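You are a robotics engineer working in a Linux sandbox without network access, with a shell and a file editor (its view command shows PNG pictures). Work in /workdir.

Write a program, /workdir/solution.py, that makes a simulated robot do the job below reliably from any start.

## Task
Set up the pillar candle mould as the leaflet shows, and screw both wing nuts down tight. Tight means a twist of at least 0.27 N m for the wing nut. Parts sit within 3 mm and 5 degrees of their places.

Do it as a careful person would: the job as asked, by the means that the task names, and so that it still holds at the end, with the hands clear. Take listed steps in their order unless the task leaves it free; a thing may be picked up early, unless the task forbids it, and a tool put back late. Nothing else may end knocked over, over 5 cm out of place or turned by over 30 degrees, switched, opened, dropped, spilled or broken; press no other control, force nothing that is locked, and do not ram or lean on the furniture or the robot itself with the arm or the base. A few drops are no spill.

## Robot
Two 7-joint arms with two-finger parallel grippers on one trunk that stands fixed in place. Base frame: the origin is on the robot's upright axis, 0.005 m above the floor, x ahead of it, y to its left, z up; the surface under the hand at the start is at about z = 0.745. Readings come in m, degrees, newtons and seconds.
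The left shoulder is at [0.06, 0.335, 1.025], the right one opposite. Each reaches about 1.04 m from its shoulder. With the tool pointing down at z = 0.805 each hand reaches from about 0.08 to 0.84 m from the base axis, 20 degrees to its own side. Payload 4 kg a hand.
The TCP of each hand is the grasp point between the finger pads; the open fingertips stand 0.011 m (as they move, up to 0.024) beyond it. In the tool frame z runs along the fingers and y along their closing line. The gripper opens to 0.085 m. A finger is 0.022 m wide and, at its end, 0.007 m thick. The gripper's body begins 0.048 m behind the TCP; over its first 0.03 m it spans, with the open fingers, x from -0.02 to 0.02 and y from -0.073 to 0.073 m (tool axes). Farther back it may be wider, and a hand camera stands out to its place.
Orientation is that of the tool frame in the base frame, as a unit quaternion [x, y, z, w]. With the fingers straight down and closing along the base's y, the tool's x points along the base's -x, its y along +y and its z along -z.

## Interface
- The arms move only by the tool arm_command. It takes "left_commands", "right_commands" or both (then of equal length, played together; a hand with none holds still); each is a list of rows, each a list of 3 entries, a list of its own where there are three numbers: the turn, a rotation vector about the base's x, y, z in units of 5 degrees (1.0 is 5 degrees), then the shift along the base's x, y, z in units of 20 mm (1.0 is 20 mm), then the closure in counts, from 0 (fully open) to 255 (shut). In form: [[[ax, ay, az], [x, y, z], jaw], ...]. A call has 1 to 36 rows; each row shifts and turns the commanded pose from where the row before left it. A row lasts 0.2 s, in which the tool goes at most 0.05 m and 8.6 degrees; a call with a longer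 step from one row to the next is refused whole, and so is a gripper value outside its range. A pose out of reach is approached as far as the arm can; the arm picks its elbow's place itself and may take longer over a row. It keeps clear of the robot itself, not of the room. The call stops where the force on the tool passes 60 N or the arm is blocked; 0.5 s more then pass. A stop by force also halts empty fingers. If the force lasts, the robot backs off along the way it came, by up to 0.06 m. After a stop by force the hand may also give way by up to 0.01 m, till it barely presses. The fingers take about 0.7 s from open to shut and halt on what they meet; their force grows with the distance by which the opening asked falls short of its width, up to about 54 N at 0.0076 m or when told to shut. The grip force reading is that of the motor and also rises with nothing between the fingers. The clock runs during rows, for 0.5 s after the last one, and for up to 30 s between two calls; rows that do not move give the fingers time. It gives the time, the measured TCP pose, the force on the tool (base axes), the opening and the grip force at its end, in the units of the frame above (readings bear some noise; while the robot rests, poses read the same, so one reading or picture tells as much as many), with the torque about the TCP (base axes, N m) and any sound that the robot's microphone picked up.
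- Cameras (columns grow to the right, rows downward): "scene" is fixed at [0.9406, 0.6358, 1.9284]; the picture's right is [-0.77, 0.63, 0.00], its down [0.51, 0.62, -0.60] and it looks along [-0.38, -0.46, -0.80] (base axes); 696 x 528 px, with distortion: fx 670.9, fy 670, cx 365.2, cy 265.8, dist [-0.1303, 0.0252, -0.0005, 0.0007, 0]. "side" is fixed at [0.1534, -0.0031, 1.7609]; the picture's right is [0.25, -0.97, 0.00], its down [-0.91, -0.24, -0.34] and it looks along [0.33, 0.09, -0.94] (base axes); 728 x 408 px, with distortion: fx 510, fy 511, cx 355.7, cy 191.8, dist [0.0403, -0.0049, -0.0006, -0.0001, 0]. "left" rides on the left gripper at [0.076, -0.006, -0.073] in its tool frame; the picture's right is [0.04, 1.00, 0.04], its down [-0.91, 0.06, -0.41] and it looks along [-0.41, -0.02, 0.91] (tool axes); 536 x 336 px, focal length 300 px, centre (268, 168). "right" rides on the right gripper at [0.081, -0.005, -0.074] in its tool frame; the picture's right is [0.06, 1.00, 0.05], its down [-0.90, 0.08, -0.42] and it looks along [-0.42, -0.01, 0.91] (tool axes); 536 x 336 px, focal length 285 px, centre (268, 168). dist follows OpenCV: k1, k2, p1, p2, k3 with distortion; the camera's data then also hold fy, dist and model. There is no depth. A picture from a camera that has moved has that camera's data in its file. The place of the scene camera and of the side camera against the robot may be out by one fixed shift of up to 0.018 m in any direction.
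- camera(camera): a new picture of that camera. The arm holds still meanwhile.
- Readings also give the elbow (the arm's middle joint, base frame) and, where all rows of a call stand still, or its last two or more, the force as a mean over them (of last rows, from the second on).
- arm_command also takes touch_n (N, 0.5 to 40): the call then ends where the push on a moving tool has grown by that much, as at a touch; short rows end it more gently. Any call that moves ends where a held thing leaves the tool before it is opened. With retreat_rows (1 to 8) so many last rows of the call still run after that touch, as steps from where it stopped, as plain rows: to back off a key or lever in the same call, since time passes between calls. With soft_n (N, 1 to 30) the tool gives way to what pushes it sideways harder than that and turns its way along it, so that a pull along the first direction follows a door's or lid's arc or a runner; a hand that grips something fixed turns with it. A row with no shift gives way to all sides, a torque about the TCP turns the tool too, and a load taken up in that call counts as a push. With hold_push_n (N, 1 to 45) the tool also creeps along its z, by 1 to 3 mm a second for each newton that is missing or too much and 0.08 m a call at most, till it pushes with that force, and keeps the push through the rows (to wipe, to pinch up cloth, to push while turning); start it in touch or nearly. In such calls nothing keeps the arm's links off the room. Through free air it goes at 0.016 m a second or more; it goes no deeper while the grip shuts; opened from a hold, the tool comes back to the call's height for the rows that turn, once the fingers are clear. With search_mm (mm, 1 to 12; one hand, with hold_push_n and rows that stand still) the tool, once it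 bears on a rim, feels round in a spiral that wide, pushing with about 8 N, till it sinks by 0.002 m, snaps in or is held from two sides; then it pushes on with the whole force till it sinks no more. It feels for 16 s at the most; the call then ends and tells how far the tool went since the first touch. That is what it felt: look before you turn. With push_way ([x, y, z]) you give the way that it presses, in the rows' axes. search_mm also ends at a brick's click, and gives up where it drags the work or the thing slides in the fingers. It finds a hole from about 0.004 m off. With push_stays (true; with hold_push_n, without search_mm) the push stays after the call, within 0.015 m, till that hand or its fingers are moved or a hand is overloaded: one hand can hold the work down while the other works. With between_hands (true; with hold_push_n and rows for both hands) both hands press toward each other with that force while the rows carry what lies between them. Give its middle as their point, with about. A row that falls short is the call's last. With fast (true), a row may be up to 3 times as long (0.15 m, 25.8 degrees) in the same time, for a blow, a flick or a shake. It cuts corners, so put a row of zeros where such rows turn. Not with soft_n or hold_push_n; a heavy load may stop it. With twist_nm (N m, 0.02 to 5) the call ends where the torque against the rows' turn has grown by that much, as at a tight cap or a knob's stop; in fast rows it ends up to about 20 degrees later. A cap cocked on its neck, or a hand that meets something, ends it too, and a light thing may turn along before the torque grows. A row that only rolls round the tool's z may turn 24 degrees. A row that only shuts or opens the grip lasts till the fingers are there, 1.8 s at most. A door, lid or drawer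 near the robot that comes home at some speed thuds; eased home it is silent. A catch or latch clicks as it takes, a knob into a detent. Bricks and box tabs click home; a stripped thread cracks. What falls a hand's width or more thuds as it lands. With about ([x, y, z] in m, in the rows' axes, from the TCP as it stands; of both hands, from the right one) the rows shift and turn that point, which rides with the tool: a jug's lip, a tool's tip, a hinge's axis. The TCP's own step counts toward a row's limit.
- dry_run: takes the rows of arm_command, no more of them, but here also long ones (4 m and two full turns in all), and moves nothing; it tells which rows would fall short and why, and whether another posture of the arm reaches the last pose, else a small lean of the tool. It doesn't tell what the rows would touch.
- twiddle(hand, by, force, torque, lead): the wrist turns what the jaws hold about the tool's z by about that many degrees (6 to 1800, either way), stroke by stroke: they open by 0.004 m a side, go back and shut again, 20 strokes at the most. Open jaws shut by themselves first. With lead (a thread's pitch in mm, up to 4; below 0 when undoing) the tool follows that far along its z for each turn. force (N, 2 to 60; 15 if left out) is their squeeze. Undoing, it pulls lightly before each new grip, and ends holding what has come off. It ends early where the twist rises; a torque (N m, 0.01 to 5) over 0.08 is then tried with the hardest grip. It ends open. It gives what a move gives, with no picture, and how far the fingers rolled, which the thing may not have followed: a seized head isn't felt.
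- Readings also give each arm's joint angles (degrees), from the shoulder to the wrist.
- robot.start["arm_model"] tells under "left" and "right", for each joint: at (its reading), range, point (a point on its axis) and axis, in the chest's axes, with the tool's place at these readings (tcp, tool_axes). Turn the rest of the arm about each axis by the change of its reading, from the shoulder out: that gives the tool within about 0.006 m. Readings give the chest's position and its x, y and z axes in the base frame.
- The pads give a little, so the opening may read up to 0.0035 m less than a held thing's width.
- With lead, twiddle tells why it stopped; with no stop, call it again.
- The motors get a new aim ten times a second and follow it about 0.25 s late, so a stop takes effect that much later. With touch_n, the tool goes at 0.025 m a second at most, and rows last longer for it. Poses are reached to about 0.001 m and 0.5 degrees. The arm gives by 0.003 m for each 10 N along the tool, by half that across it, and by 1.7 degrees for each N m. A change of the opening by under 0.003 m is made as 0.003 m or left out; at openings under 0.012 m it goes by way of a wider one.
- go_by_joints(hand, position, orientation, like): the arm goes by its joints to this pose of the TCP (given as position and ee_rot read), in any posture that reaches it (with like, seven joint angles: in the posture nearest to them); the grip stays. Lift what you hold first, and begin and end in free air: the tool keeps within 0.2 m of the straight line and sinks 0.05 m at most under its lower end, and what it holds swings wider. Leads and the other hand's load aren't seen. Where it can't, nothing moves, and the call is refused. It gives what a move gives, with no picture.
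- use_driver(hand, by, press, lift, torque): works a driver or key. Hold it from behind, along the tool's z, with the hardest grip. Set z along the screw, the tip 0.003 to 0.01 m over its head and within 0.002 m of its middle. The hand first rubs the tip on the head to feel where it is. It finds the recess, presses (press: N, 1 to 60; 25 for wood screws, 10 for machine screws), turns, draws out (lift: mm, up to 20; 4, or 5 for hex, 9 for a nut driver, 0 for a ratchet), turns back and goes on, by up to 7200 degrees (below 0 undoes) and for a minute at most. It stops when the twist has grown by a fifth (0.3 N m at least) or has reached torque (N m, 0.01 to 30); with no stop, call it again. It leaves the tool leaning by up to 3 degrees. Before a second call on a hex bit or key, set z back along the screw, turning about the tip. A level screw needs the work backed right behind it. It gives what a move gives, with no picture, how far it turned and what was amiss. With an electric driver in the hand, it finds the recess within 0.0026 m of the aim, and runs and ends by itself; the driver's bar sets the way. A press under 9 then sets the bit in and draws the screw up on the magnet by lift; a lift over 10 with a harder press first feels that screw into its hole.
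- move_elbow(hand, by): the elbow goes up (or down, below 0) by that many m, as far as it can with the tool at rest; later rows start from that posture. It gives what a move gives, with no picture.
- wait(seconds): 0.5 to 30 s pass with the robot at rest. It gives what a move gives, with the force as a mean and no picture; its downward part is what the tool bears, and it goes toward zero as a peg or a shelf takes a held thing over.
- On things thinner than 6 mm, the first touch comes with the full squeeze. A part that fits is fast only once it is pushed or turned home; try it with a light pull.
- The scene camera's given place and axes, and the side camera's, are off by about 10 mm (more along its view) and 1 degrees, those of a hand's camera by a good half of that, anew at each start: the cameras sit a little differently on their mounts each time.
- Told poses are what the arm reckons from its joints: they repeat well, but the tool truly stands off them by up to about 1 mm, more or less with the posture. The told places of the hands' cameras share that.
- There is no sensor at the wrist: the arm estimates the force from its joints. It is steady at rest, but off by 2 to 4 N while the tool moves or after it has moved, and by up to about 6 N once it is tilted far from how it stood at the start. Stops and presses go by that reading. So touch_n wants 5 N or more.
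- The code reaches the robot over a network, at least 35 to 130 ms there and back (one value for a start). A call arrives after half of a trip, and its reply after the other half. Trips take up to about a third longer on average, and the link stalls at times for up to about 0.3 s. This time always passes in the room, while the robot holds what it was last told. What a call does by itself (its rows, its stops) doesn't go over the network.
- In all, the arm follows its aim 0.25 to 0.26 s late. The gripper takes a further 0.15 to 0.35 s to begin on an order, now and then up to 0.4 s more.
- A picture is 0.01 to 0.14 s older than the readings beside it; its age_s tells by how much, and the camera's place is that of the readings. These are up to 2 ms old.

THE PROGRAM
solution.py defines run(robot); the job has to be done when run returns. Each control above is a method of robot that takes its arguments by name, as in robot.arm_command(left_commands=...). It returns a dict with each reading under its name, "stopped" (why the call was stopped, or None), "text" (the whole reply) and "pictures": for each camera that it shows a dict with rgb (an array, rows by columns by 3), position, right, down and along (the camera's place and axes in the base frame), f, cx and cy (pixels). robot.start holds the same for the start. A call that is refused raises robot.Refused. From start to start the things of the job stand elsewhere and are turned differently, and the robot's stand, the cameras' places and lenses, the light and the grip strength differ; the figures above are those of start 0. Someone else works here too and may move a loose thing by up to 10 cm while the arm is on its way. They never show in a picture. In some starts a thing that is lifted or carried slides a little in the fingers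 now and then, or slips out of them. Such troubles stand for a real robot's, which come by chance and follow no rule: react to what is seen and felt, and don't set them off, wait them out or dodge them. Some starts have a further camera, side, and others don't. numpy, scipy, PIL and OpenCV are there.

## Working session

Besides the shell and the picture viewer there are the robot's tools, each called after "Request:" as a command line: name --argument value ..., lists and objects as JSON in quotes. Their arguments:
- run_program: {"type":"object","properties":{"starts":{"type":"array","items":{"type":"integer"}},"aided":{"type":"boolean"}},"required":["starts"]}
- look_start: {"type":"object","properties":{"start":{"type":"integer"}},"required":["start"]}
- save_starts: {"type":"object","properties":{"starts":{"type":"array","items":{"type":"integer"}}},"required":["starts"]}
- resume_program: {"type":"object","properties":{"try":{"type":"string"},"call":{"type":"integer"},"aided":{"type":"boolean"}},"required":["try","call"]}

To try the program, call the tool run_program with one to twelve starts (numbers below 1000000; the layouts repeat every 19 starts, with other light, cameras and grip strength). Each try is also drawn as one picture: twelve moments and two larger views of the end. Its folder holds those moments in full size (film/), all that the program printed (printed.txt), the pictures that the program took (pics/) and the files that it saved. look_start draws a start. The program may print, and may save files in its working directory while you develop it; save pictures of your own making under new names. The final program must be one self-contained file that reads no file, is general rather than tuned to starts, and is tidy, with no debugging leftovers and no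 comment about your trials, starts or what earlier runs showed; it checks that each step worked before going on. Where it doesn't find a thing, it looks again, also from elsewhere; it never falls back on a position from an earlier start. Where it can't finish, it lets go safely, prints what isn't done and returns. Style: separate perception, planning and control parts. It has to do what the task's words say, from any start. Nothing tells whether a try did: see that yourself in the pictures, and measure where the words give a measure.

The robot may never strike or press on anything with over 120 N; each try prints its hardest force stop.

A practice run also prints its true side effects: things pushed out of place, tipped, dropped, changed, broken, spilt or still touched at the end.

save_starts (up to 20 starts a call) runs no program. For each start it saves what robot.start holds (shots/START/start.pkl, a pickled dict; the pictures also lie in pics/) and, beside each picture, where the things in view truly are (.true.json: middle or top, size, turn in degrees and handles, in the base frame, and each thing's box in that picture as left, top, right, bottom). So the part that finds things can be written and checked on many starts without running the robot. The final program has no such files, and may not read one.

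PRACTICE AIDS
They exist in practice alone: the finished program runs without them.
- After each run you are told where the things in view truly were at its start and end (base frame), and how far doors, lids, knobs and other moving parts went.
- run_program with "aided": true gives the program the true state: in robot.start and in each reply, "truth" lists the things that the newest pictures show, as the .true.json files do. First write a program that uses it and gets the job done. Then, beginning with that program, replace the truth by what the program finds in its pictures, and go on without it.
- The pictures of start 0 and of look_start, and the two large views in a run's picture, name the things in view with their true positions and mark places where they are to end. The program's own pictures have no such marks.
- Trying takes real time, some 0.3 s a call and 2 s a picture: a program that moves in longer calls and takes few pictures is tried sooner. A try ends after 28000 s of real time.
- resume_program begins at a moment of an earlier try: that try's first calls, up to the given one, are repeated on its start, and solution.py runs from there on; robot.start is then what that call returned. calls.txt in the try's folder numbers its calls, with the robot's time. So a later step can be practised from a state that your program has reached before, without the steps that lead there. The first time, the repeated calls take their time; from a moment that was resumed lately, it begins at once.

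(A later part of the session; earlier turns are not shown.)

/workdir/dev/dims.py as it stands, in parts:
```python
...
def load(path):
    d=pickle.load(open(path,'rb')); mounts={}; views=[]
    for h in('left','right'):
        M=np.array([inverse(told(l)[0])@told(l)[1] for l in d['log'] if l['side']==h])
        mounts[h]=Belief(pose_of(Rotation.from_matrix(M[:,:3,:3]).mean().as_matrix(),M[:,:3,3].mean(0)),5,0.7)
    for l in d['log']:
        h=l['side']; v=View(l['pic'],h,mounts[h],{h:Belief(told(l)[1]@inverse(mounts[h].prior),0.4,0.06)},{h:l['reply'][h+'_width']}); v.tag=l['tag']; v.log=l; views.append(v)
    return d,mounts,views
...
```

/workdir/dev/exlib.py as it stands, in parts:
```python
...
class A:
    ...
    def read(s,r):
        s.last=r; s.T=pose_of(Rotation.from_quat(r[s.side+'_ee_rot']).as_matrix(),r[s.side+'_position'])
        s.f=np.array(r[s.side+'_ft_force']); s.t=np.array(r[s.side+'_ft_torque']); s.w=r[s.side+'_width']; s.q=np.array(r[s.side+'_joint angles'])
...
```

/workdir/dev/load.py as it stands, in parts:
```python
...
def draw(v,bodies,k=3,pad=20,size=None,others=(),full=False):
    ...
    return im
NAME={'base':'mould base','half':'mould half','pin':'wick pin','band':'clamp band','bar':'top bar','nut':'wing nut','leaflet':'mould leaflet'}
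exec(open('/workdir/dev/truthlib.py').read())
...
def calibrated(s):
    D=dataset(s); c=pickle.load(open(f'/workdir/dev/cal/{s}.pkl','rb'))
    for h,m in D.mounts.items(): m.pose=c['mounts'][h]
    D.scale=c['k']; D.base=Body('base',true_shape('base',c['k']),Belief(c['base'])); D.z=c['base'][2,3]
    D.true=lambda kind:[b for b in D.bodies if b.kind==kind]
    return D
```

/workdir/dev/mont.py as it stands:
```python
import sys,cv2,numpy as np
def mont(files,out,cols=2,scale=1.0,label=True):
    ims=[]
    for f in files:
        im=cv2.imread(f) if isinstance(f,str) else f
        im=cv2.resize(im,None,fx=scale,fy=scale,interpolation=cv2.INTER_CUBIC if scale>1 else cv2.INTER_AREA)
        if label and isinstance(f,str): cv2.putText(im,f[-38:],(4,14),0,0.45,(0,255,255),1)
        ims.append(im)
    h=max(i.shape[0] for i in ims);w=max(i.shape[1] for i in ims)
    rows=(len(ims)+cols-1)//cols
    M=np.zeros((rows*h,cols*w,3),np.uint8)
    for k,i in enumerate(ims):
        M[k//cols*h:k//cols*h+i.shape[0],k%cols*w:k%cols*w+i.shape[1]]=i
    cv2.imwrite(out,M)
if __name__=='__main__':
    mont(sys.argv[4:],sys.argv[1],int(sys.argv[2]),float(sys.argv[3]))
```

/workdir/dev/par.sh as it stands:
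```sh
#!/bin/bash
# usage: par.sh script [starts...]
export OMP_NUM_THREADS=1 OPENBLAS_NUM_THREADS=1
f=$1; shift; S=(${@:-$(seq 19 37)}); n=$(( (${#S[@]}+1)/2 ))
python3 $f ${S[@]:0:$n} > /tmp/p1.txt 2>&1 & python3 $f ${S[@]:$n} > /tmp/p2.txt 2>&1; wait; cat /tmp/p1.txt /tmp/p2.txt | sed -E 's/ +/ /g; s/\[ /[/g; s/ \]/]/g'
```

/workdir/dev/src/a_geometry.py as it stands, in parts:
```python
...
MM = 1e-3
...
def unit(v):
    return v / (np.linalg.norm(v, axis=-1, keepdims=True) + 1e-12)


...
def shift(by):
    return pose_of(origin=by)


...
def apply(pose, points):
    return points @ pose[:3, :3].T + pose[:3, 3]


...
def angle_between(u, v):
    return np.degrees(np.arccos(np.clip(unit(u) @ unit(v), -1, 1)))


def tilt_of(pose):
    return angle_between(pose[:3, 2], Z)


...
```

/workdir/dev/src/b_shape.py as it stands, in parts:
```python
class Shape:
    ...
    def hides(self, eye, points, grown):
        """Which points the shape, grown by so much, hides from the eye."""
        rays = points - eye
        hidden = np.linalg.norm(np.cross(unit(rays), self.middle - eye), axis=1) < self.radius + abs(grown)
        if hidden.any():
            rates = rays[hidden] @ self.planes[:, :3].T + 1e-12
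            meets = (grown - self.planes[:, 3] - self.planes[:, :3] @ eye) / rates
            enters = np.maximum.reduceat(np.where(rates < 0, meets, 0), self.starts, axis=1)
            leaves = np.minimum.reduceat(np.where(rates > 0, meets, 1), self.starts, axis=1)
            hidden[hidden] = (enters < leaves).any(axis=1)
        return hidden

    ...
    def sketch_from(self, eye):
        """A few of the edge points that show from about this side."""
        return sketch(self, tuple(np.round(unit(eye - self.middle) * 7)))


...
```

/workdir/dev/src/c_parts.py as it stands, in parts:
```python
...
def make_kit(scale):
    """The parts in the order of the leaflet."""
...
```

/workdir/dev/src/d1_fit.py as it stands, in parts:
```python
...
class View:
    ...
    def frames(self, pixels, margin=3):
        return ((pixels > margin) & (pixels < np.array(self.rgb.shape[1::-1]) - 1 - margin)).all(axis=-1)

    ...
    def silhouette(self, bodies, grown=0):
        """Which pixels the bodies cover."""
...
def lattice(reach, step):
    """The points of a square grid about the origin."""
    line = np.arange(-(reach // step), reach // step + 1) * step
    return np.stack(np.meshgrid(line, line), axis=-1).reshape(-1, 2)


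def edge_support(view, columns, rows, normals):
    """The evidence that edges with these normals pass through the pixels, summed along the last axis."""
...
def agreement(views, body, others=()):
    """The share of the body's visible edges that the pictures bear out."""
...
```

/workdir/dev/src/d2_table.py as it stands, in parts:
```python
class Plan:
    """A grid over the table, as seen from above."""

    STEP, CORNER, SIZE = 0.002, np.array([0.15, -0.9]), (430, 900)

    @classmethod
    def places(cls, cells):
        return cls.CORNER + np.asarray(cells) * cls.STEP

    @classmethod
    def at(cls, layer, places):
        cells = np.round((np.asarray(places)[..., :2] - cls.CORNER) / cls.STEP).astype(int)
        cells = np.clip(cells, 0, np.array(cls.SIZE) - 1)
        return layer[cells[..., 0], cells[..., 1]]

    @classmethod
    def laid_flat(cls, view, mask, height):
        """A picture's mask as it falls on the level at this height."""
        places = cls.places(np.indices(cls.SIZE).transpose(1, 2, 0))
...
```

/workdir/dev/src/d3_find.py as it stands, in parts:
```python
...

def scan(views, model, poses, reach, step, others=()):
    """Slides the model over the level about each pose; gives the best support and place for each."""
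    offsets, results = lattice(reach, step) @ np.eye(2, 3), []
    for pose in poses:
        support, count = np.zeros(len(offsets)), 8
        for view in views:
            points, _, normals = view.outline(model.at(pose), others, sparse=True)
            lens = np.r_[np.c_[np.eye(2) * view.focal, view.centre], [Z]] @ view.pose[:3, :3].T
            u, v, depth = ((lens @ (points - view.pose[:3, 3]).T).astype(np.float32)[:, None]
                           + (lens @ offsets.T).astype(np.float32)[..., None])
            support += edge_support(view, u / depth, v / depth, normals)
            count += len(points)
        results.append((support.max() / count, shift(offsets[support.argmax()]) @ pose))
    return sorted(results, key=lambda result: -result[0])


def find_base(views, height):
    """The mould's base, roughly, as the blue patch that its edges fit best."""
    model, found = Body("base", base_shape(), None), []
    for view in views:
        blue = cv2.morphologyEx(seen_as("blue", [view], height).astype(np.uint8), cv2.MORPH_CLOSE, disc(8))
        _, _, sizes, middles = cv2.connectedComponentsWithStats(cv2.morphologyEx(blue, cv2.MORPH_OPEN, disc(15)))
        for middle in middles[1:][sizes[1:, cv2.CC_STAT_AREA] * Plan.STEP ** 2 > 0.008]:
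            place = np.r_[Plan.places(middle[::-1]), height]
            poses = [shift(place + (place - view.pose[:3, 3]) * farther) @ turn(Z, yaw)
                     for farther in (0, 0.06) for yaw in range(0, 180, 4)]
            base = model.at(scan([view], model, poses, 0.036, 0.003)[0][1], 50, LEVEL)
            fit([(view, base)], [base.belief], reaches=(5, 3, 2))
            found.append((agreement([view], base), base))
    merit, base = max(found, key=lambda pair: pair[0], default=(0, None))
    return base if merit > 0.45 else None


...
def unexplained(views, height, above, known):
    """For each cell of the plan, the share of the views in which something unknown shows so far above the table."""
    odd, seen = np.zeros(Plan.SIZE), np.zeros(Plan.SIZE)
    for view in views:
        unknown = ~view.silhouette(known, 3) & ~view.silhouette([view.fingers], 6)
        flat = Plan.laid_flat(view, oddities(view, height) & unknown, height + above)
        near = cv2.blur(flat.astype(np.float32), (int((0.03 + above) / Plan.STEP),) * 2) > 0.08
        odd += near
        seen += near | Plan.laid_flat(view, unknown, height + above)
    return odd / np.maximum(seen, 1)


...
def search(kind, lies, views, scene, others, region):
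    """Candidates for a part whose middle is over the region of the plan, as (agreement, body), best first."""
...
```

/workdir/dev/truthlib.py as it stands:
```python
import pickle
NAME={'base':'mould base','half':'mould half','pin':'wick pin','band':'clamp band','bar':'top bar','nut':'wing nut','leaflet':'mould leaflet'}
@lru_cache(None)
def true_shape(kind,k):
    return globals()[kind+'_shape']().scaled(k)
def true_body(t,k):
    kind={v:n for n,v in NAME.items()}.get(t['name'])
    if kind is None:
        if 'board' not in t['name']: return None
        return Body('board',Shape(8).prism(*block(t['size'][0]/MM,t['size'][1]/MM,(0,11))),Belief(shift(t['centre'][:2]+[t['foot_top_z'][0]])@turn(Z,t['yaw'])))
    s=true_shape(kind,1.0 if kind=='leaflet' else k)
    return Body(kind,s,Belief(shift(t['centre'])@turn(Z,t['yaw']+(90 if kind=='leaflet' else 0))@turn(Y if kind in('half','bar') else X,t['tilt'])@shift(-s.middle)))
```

View /workdir/view/a.png

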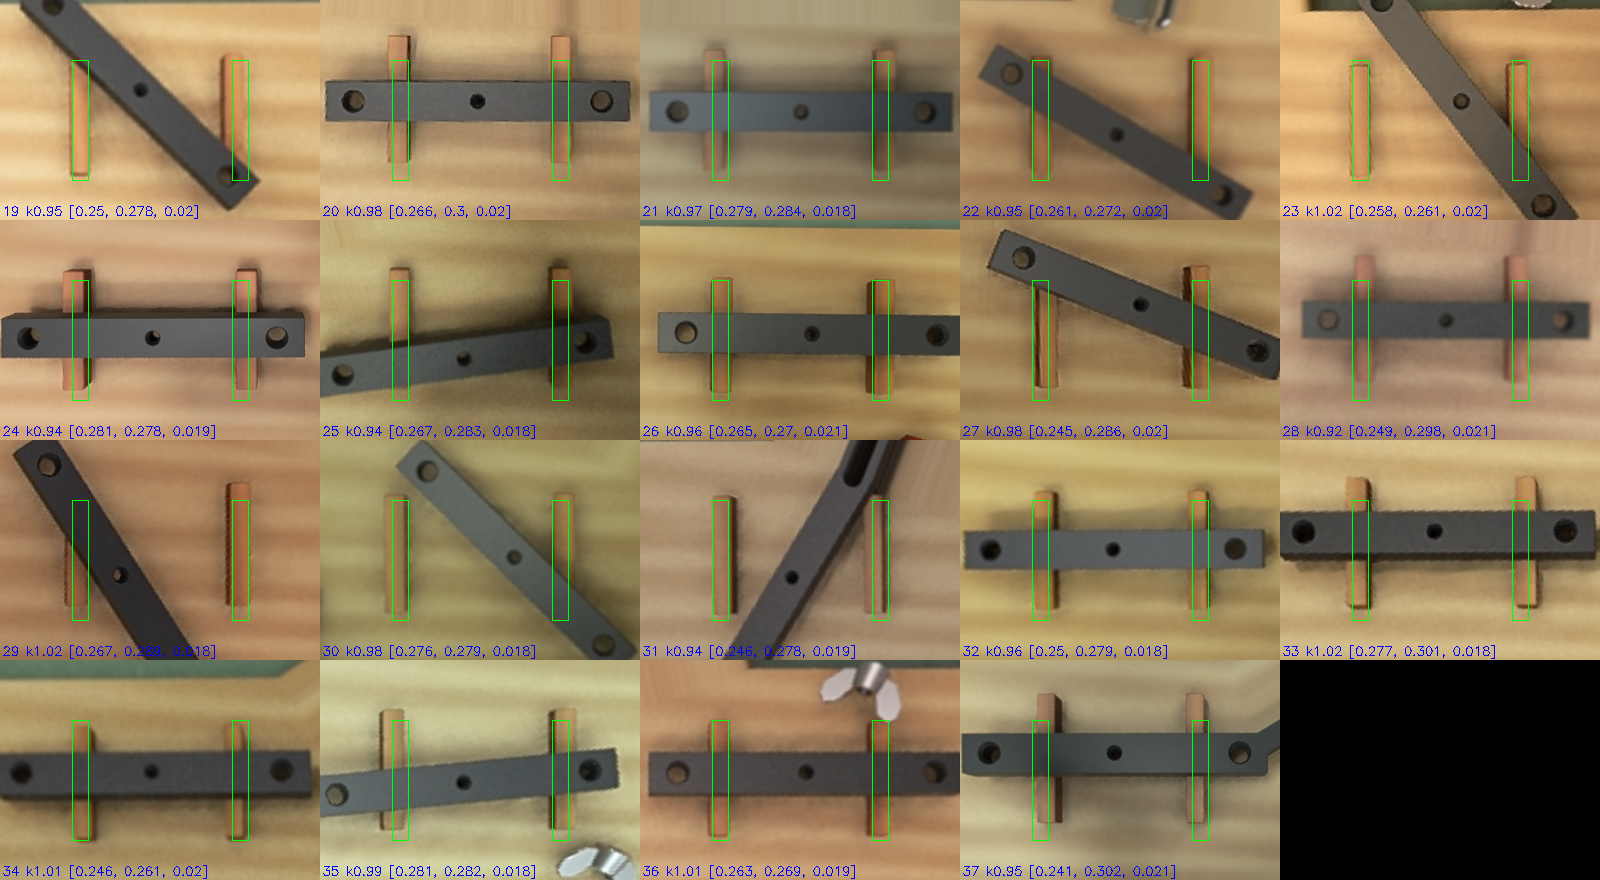

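```bash
cd /workdir && python3 - <<'EOF'
p='/workdir/dev/src/b_shape.py'; s=open(p).read()
s=s.replace('''        rays = points - eye
        hidden = np.linalg.norm(np.cross(unit(rays), self.middle - eye), axis=1) < self.radius + abs(grown)
''','''        rays, middle = points - eye, self.middle - eye
        hidden = (rays @ middle) ** 2 > (rays * rays).sum(axis=1) * (middle @ middle - (self.radius + abs(grown)) ** 2)
''')
open(p,'w').write(s)
p='/workdir/dev/src/d3_find.py'; s=open(p).read()
a=s.index('def scan'); b=s.index('def find_base')
s=s[:a]+'''def scan(views, model, poses, reach, step, others=()):
    """Slides the model over the level about each pose; gives the support and place for each, best first."""
    offsets = lattice(reach, step) @ np.eye(2, 3)
    support, counts = np.zeros((len(poses), len(offsets))), np.full(len(poses), 8)
    for view in views:
        eye, lens, free = view.pose[:3, 3], view.lens, unknown_pixels(view, tuple(others), 0)
        slides = (lens @ offsets.T).astype(np.float32)[..., None]
        for i, pose in enumerate(poses):
            points, tangents = model.shape.sketch_from((eye - pose[:3, 3]) @ pose[:3, :3])
            rays, leads = lens @ (apply(pose, points) - eye).T, lens @ pose[:3, :3] @ tangents.T
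            pixels = rays[:2] / np.maximum(rays[2], MM)
            along = leads[:2] - pixels * leads[2]
            shown = view.frames(pixels.T) & (np.hypot(*along) > 0.3 * view.focal)
            shown[shown] = free[pixels[1, shown].astype(int), pixels[0, shown].astype(int)]
            u, v, depth = rays[:, None, shown].astype(np.float32) + slides
            support[i] += edge_support(view, u / depth, v / depth, np.c_[-along[1], along[0]][shown])
            counts[i] += shown.sum()
    results = [(row.max() / count, shift(offsets[row.argmax()]) @ pose) for row, count, pose in zip(support, counts, poses)]
    return sorted(results, key=lambda result: -result[0])


@lru_cache(maxsize=24)
def unknown_pixels(view, known, margin):
    return ~view.silhouette(known, margin) & ~view.silhouette([view.fingers], 6)


'''+s[b:]
s=s.replace("unknown = ~view.silhouette(known, 3) & ~view.silhouette([view.fingers], 6)","unknown = unknown_pixels(view, tuple(known), 3)")
s=s.replace("free = ~view.silhouette([other for other in others if other is not body], 2) & ~view.silhouette([view.fingers], 6)","free = unknown_pixels(view, tuple(other for other in others if other is not body), 3)")
open(p,'w').write(s)
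EOF
time dev/par.sh /tmp/t.py
```

```text
19 | band .65/.34 1 1s | bar .78/.64 6 1s | half .73/.50 1 2s | half .68/.50 2 1s | pin .80/.45 3 1s | st .68 80 | nut .71/.43 1 1s | nut .43/.43 105 1s
20 | band .68/.53 0 1s | bar .81/.64 3 1s | half .75/.45 1 2s | half .67/.45 1 1s | pin .86/.39 1 1s | st .81 85 | nut .82/.46 1 1s | nut .80/.46 2 1s
21 | band .67/.30 1 1s | bar .80/.63 2 2s | half .73/.23 1 2s | half .70/.24 1 1s | pin .78/.30 2 1s | st .74 80 | nut .76/.38 2 1s | nut .64/.38 1 1s
22 | band .66/.35 2 1s | bar .80/.55 2 1s | half .76/.43 2 1s | half .58/.43 2 1s | pin .81/.40 1 1s | st .65 73 | nut .73/.41 2 1s | nut .41/.41 171 1s
23 | band .70/.39 1 1s | bar .86/.65 2 2s | half .73/.35 1 2s | half .72/.35 1 1s | pin .84/.43 1 1s | st .78 72 | nut .75/.48 1 1s | nut .67/.45 1 1s
24 | band .68/.51 2 1s | bar .80/.53 2 1s | half .70/.50 0 2s | half .66/.50 1 1s | pin .79/.56 1 1s | st .74 79 | nut .84/.51 1 1s | nut .70/.51 1 1s
25 | band .63/.38 1 1s | bar .77/.60 2 1s | half .75/.33 1 2s | half .69/.33 2 1s | pin .81/.37 1 1s | st .73 79 | nut .69/.32 2 1s | nut .52/.32 3 1s
26 | band .67/.49 3 1s | bar .76/.60 4 1s | half .69/.41 2 2s | half .41/.41 401 2s | pin .83/.27 1 1s | st .69 77 | nut .40/.40 110 1s | nut .39/.39 18 1s
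27 | band .71/.56 2 1s | bar .81/.55 5 2s | half .73/.35 2 2s | half .69/.35 1 2s | pin .85/.40 2 1s | st .78 77 | nut .83/.48 1 1s | nut .76/.48 1 1s
28 | band .61/.42 1 1s | bar .78/.60 2 1s | half .76/.35 1 2s | half .67/.42 1 1s | pin .76/.48 3 1s | st .68 81 | nut .79/.37 1 1s | nut .72/.44 2 1s
29 | band .67/.40 1 1s | bar .78/.56 5 2s | half .75/.50 1 2s | half .65/.50 2 2s | pin .83/.46 2 0s | st .77 82 | nut .66/.47 6 1s | nut .47/.47 90 1s
30 | band .68/.40 1 1s | bar .82/.46 1 1s | half .63/.42 0 1s | half .45/.42 1 1s | pin .84/.29 1 1s | st .72 80 | nut .77/.38 1 1s | nut .69/.38 6 1s
31 | band .69/.33 2 1s | bar .85/.68 1 1s | half .70/.47 2 2s | half .74/.28 3 1s | pin .85/.43 2 1s | st .80 79 | nut .75/.50 2 1s | nut .66/.50 1 1s
32 | band .67/.34 1 1s | bar .82/.53 2 1s | half .58/.39 1 2s | half .49/.39 7 1s | pin .84/.45 1 1s | st .77 79 | nut .72/.44 1 1s | nut .69/.44 2 1s
33 | band .65/.33 2 1s | bar .79/.57 1 2s | half .70/.37 1 2s | half .61/.37 1 2s | pin .84/.40 0 1s | st .79 83 | nut .74/.39 2 1s | nut .71/.39 1 1s
34 | band .65/.32 1 1s | bar .81/.59 3 1s | half .69/.46 2 2s | half .58/.46 2 1s | pin .81/.43 1 1s | st .74 73 | nut .72/.52 2 1s | nut .66/.49 2 1s
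35 | band .67/.35 3 1s | bar .81/.68 2 1s | half .66/.35 1 2s | half .66/.35 1 1s | pin .80/.39 2 1s | st .76 80 | nut .78/.40 3 1s | nut .78/.40 1 1s
36 | band .65/.42 2 1s | bar .80/.69 4 2s | half .71/.36 2 2s | half .67/.36 1 2s | pin .84/.52 2 1s | st .77 75 | nut .64/.54 2 1s | nut .44/.41 11 1s
37 | band .71/.36 1 1s | bar .80/.62 2 1s | half .72/.31 1 2s | half .59/.32 1 1s | pin .78/.38 1 1s | st .74 86 | nut .80/.38 1 1s | nut .38/.38 100 1s
real	1m29.719s
user	2m45.958s
sys	0m1.087s
```

```bash
cd /workdir && python3 - <<'EOF'
p='/workdir/dev/src/d2_table.py'; s=open(p).read()
s=s.replace('''    @classmethod
    def footprint''','''    @classmethod
    def around(cls, place, radius):
        return np.linalg.norm(cls.places(np.indices(cls.SIZE).transpose(1, 2, 0)) - place[:2], axis=2) < radius

    @classmethod
    def footprint''')
open(p,'w').write(s)
EOF
cat > /tmp/t4.py <<'EOF'
exec(open('/workdir/dev/load.py').read())
for s in map(int,sys.argv[1:]):
    D=calibrated(s); S=D.of('survey'); table=Table(S,D.z); kit=make_kit(D.scale); K=kit['nut']; txt=f'{s}'
    known=[D.base]
    for n in('band','bar'): known.append(search(kit[n],kit[n].lies[:1],D.of('board','right'),table,known,Plan.footprint([table.wood])|Plan.around(D.true(n)[-1].middle,0.1))[0][1])
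    known.append(find_sticks(S,table.wood,known)[0])
    for i in (0,1):
        V=D.of('nut')[2*i:2*i+2]; t0=time.time(); p=D.true('nut')[i].middle
        t=min([t for v in V for t in v.truth if t['name']=='wing nut'],key=lambda t:np.linalg.norm(t['centre']-p))
        C=search(K,K.lies,V,table,known,Plan.around(np.array(t['centre']),0.012))
        if not C: txt+=' | none'; cv2.imwrite(f'/tmp/n{s}_{i}.png',np.hstack([cv2.resize(draw(v,[true_body(t,D.k)],size=190,pad=12),(190,190)) for v in V])); continue
        m,b=C[0]; same=lambda c:angle_between(c.pose[:3,2],b.pose[:3,2])<20
        txt+=f" | {m:.2f}/{max([a for a,c in C if not same(c)],default=0):.2f} ag {agreement(V,b,known):.2f} e{np.round((b.middle-t['centre'])/MM,1)} tilt {tilt_of(b.pose):.0f}/{t['tilt']} roll {np.degrees(np.arcsin(abs(b.pose[2,0]))):.0f} {time.time()-t0:.0f}s"
        im=np.hstack([cv2.resize(draw(v,[b],size=190,pad=12,others=known),(190,190)) for v in V]); cv2.putText(im,f'{s} {m:.2f}',(2,14),0,.5,(255,0,255),2); cv2.imwrite(f'/tmp/n{s}_{i}.png',im)
    print(txt.replace('0.','.'),flush=True)
EOF
dev/par.sh /tmp/t4.py; python3 - <<'EOF'
import sys; sys.path.insert(0,'/workdir/dev')
from mont import mont
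mont([f'/tmp/n{s}_{i}.png' for s in (19,22,23,25,26,29,32,34,36,37) for i in(0,1)],'/workdir/view/a.png',4,label=False)
EOF
```

```text
19 | .73/.51 ag .72 e[.3 . .] tilt 97/97 roll 1 1s | .73/.47 ag .75 e[-.2 1.1 .] tilt 122/122 roll 5 1s
20 | .76/.27 ag .83 e[-.7 -.4 -.2] tilt 115/114 roll 1 1s | .63/.37 ag .78 e[-.4 .1 -.3] tilt 114/114 roll 0 1s
21 | .50/.25 ag .58 e[-.6 .3 -.6] tilt 111/114 roll 0 1s | .52/.27 ag .58 e[-.3 .5 -.7] tilt 113/114 roll 0 1s
22 | .56/.38 ag .62 e[-.2 -.6 -.] tilt 128/129 roll 10 1s | .78/.20 ag .77 e[.5 .6 .3] tilt 116/114 roll 1 0s
23 | .59/.25 ag .77 e[-.2 .4 -.4] tilt 114/114 roll 0 1s | .74/.48 ag .80 e[-.1 .1 -.2] tilt 93/93 roll 17 1s
24 | .69/.53 ag .78 e[.1 .5 -.] tilt 114/114 roll 0 1s | .80/.34 ag .84 e[-.1 -.5 -1.5] tilt 114/114 roll 1 1s
25 | .68/.50 ag .73 e[-.5 -.4 -.6] tilt 97/97 roll 0 1s | .40/.31 ag .44 e[1. 2.2 1.1] tilt 131/142 roll 3 1s
26 | .67/.48 ag .67 e[.8 -1.2 .6] tilt 87/86 roll 19 1s | .38/.29 ag .40 e[-.5 -.7 -.7] tilt 98/88 roll 10 1s
27 | .64/.42 ag .65 e[.9 -.1 .4] tilt 112/114 roll 1 1s | .70/.32 ag .72 e[1.1 -.9 .6] tilt 113/114 roll 1 1s
28 | .51/.22 ag .61 e[.2 .1 .3] tilt 112/114 roll 1 0s | .72/.27 ag .65 e[-.5 .4 -.7] tilt 113/114 roll 0 1s
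29 | .77/.29 ag .85 e[.4 1. .5] tilt 114/114 roll 0 1s | .59/.39 ag .67 e[-.5 .7 .3] tilt 137/140 roll 14 1s
30 | .20/.19 ag .15 e[13.9 16.3 7.] tilt 10/97 roll 10 0s | .58/.57 ag .74 e[-.3 .2 -.] tilt 113/114 roll 1 1s
31 | .63/.35 ag .74 e[-.1 .6 1.2] tilt 114/114 roll 1 1s | .74/.49 ag .79 e[-.8 .8 .6] tilt 98/97 roll 0 1s
32 | .62/.36 ag .76 e[.3 -.5 -.1] tilt 114/114 roll 1 1s | .68/.21 ag .72 e[-.1 .2 -.6] tilt 113/114 roll 0 1s
33 | .68/.44 ag .74 e[-.6 .8 -.4] tilt 98/97 roll 1 1s | .78/.44 ag .81 e[. .2 -.2] tilt 115/114 roll 0 1s
34 | .68/.38 ag .73 e[.8 .7 .3] tilt 119/119 roll 3 1s | .57/.34 ag .67 e[.5 .5 .2] tilt 112/114 roll 0 1s
35 | .80/.34 ag .85 e[.1 . -.2] tilt 115/114 roll 0 1s | .77/.73 ag .84 e[-39. 2.2 -.3] tilt 114/114 roll 1 1s
36 | .58/.28 ag .67 e[-.9 . .6] tilt 1/0 roll 1 1s | .49/.40 ag .49 e[-.6 -.4 .3] tilt 94/96 roll 8 1s
37 | .59/.29 ag .70 e[.4 .1 .8] tilt 87/88 roll 17 1s | .70/.34 ag .73 e[-.2 -.2 -1.] tilt 112/114 roll 0 1s
```

View /workdir/view/a.png

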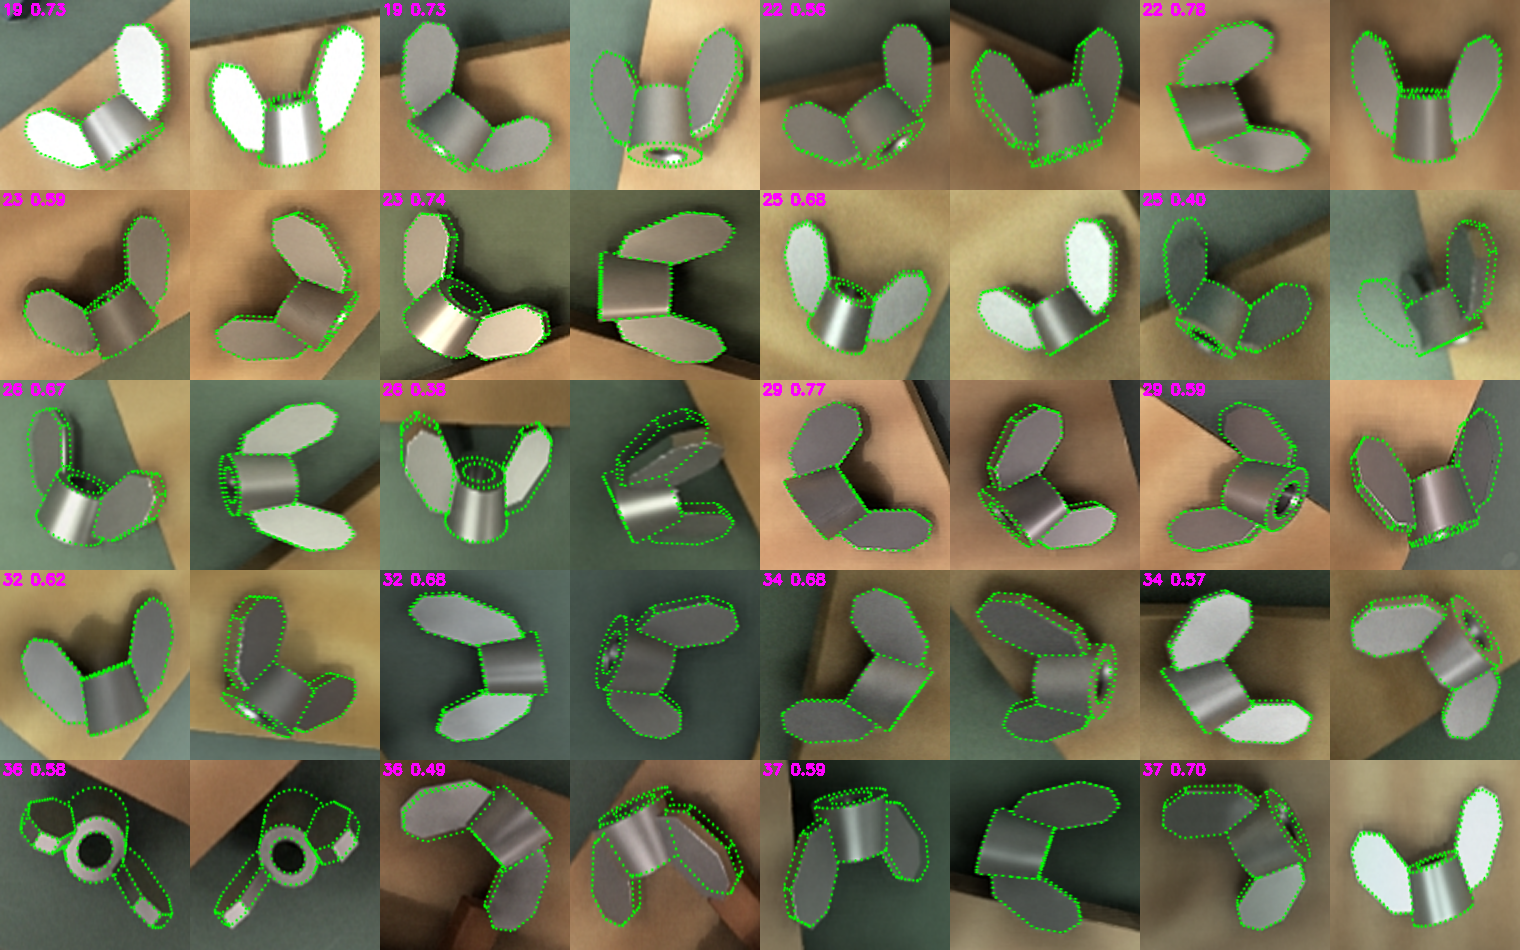

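```bash
cd /workdir && wc -l dev/src/*.py && cat dev/src/a_geometry.py dev/src/b_shape.py
```

```text
   91 dev/src/a_geometry.py
  137 dev/src/b_shape.py
  190 dev/src/c_parts.py
  244 dev/src/d1_fit.py
  119 dev/src/d2_table.py
  155 dev/src/d3_find.py
   88 dev/src/e_kinematics.py
   97 dev/src/f1_ways.py
   97 dev/src/g_arm.py
 1218 total
import copy
import heapq
import itertools
from dataclasses import dataclass, field
from functools import cached_property, lru_cache

import cv2
import numpy as np
from scipy import ndimage
from scipy.spatial import ConvexHull, cKDTree
from scipy.spatial.transform import Rotation

cv2.setNumThreads(1)

MM = 1e-3
X, Y, Z = np.eye(3)


class Trouble(Exception):
    """A step did not work out."""


# ======================================================================
# Geometry: poses are 4 x 4 matrices, lengths metres, angles degrees
# ======================================================================

def unit(v):
    return v / (np.linalg.norm(v, axis=-1, keepdims=True) + 1e-12)


def pose_of(axes=np.eye(3), origin=(0, 0, 0)):
    pose = np.eye(4)
    pose[:3, :3], pose[:3, 3] = axes, origin
    return pose


def shift(by):
    return pose_of(origin=by)


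def turn(axis, degrees):
    return pose_of(cv2.Rodrigues(np.asarray(axis, float) * np.radians(degrees))[0])


def inverse(pose):
    return pose_of(pose[:3, :3].T, -pose[:3, :3].T @ pose[:3, 3])


def apply(pose, points):
    return points @ pose[:3, :3].T + pose[:3, 3]


def nudge(twist):
    """The pose for three shifts and a rotation vector in radians."""
    return pose_of(cv2.Rodrigues(np.asarray(twist[3:], float))[0], twist[:3])


def twist_of(pose):
    return np.r_[pose[:3, 3], Rotation.from_matrix(pose[:3, :3]).as_rotvec()]


def apart(a, b):
    """Distance and angle between two poses."""
    twist = twist_of(inverse(a) @ b)
    return np.linalg.norm(twist[:3]), np.degrees(np.linalg.norm(twist[3:]))


def angle_between(u, v):
    return np.degrees(np.arccos(np.clip(unit(u) @ unit(v), -1, 1)))


def tilt_of(pose):
    return angle_between(pose[:3, 2], Z)


def swing(u, v):
    """The shortest turn that takes direction u to direction v."""
    axis = np.cross(u, v)
    if np.linalg.norm(axis) < 1e-9:
        axis = np.cross(u, Y if abs(unit(u)[1]) < 0.9 else X)
    return turn(unit(axis), angle_between(u, v))


def about(point, rotation):
    return shift(point) @ rotation @ shift(-point)


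def heading(degrees):
    return np.array([np.cos(np.radians(degrees)), np.sin(np.radians(degrees)), 0])


class Shape:
    """A union of convex solids, with the edges that show in a picture. Built in millimetres."""

    def __init__(self, step):
        self.step = step
        self.planes, self.starts, self.corners = np.zeros((0, 4)), [], []
        self.skin, self.bounds, self.middle, self.radius = np.zeros((0, 3)), np.zeros((2, 3)), np.zeros(3), 0.0
        self.points, self.tangents = np.zeros((0, 3)), np.zeros((0, 3))
        self.rods = np.zeros((0, 5))

    def _along(self, a, b, ends):
        count = max(1, int(np.ceil(np.linalg.norm(b - a) / self.step - 0.01)))
        at = np.linspace(0, 1, count + 1) if ends else (np.arange(count) + 0.5) / count
        return a + at[:, None] * (b - a)

    def _measured(self):
        self.bounds = np.array([self.skin.min(axis=0), self.skin.max(axis=0)])
        self.middle = self.bounds.mean(axis=0)
        self.radius = np.linalg.norm(self.skin - self.middle, axis=1).max()
        return self

    def solid(self, low, high):
        """The convex solid between two matching rings of corners."""
        planes = ConvexHull(np.r_[low, high]).equations
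        planes = planes[np.unique(planes.round(4) + 0.0, axis=0, return_index=True)[1]]
        self.starts.append(len(self.planes))
        self.corners.append(np.r_[low, high] * MM)
        self.planes = np.r_[self.planes, planes * [1, 1, 1, MM]]
        for first, second in ((low, np.roll(low, 1, 0)), (high, np.roll(high, 1, 0)), (low, high)):
            self.skin = np.vstack([self.skin] + [self._along(a, b, True)[1:] * MM for a, b in zip(first, second)])
        return self._measured()

    def lines(self, starts, ends):
        for a, b in zip(np.asarray(starts, float), np.asarray(ends, float)):
            points = self._along(a, b, False)
            self.points = np.r_[self.points, points * MM]
            self.tangents = np.r_[self.tangents, np.tile(unit(b - a), (len(points), 1))]
        return self

    def loop(self, corners):
        return self.lines(corners, np.roll(corners, 1, 0))

    def prism(self, low, high):
        return self.solid(low, high).loop(low).loop(high).lines(low, high)

    def circle(self, x, radius, z):
        points = ring(radius, 0, max(10, int(2 * np.pi * radius / self.step)))
        self.tangents = np.r_[self.tangents, unit(np.cross(Z, points))]
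        self.points = np.r_[self.points, (points + [x, 0, z]) * MM]
        return self

    def rod(self, x, radii, heights):
        """An upright cylinder or cone, whose outline depends on the view."""
        low, high = np.c_[[x, x], [0, 0], heights, radii].astype(float)
        places = self._along(low, high, False) * MM
        slope = (radii[1] - radii[0]) / (heights[1] - heights[0])
        self.rods = np.r_[self.rods, np.c_[places, np.full(len(places), slope)]]
        return self.solid(*(ring(r, z, 12) + X * x for r, z in zip(radii, heights)))

    def scaled(self, factor):
        other = copy.copy(self)
        other.planes, other.rods = self.planes * [1, 1, 1, factor], self.rods * ([factor] * 4 + [1])
        other.corners = [corners * factor for corners in self.corners]
        other.skin, other.points = self.skin * factor, self.points * factor
        return other._measured()

    def moved(self, pose):
        """The shape after a shift and a turn about the upright."""
        other = copy.copy(self)
        other.planes = self.planes @ inverse(pose)
        other.rods = np.c_[apply(pose, self.rods[:, :3]), self.rods[:, 3:]]
        other.corners = [apply(pose, corners) for corners in self.corners]
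        other.skin, other.points = apply(pose, self.skin), apply(pose, self.points)
        other.tangents = self.tangents @ pose[:3, :3].T
        return other._measured()

    def distance(self, points, cap):
        """The least distance of the points from the shape, at most cap; below 0 inside it."""
        near = points[((points > self.bounds[0] - cap) & (points < self.bounds[1] + cap)).all(axis=1)]
        if not len(near):
            return cap
        heights = near @ self.planes[:, :3].T + self.planes[:, 3]
        return min(cap, np.maximum.reduceat(heights, self.starts, axis=1).min())

    def hides(self, eye, points, grown):
        """Which points the shape, grown by so much, hides from the eye."""
        rays, middle = points - eye, self.middle - eye
        hidden = (rays @ middle) ** 2 > (rays * rays).sum(axis=1) * (middle @ middle - (self.radius + abs(grown)) ** 2)
        if hidden.any():
            rates = rays[hidden] @ self.planes[:, :3].T + 1e-12
            meets = (grown - self.planes[:, 3] - self.planes[:, :3] @ eye) / rates
            enters = np.maximum.reduceat(np.where(rates < 0, meets, 0), self.starts, axis=1)
            leaves = np.minimum.reduceat(np.where(rates > 0, meets, 1), self.starts, axis=1)
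            hidden[hidden] = (enters < leaves).any(axis=1)
        return hidden

    def edges_from(self, eye):
        """Points and directions of the edges that show from the eye."""
        points, tangents = [self.points], [self.tangents]
        axis, radius, slope = self.rods[:, :3], self.rods[:, 3:4], self.rods[:, 4:]
        level = (eye - axis) * [1, 1, 0]
        cos = (radius + slope * (eye[2] - axis[:, 2:])) / (np.linalg.norm(level, axis=1, keepdims=True) + 1e-9)
        shown = abs(cos[:, 0]) < 0.95
        for sign in (-1, 1):
            out = unit(level) * cos + sign * np.cross(Z, unit(level)) * np.sqrt(np.clip(1 - cos ** 2, 0, 1))
            points.append((axis + radius * out)[shown])
            tangents.append(unit(Z + slope * out)[shown])
        points, tangents = np.vstack(points), np.vstack(tangents)
        shown = ~self.hides(eye, points, -0.08 * MM)
        return points[shown], tangents[shown]

    def sketch_from(self, eye):
        """A few of the edge points that show from about this side."""
        return sketch(self, tuple(np.round(unit(eye - self.middle) * 7)))


@lru_cache(maxsize=4000)
def sketch(shape, side):
    points, tangents = shape.edges_from(shape.middle + unit(np.array(side)) * (0.2 + 2 * shape.radius))
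    few = np.unique(np.linspace(0, len(points) - 1, 60).astype(int))
    return points[few], tangents[few]


def ring(radius, z, count, start=0.0):
    return np.array([heading(start + 360 * i / count) * radius + Z * z for i in range(count)])


def oblong(xs, ys, z):
    """The corners of a level rectangle; a single number stands for a span about 0."""
    (x0, x1), (y0, y1) = ((-v / 2, v / 2) if np.isscalar(v) else v for v in (xs, ys))
    return np.array([[x0, y0, z], [x1, y0, z], [x1, y1, z], [x0, y1, z]], float)


def block(xs, ys, zs):
    return oblong(xs, ys, zs[0]), oblong(xs, ys, zs[1])
```

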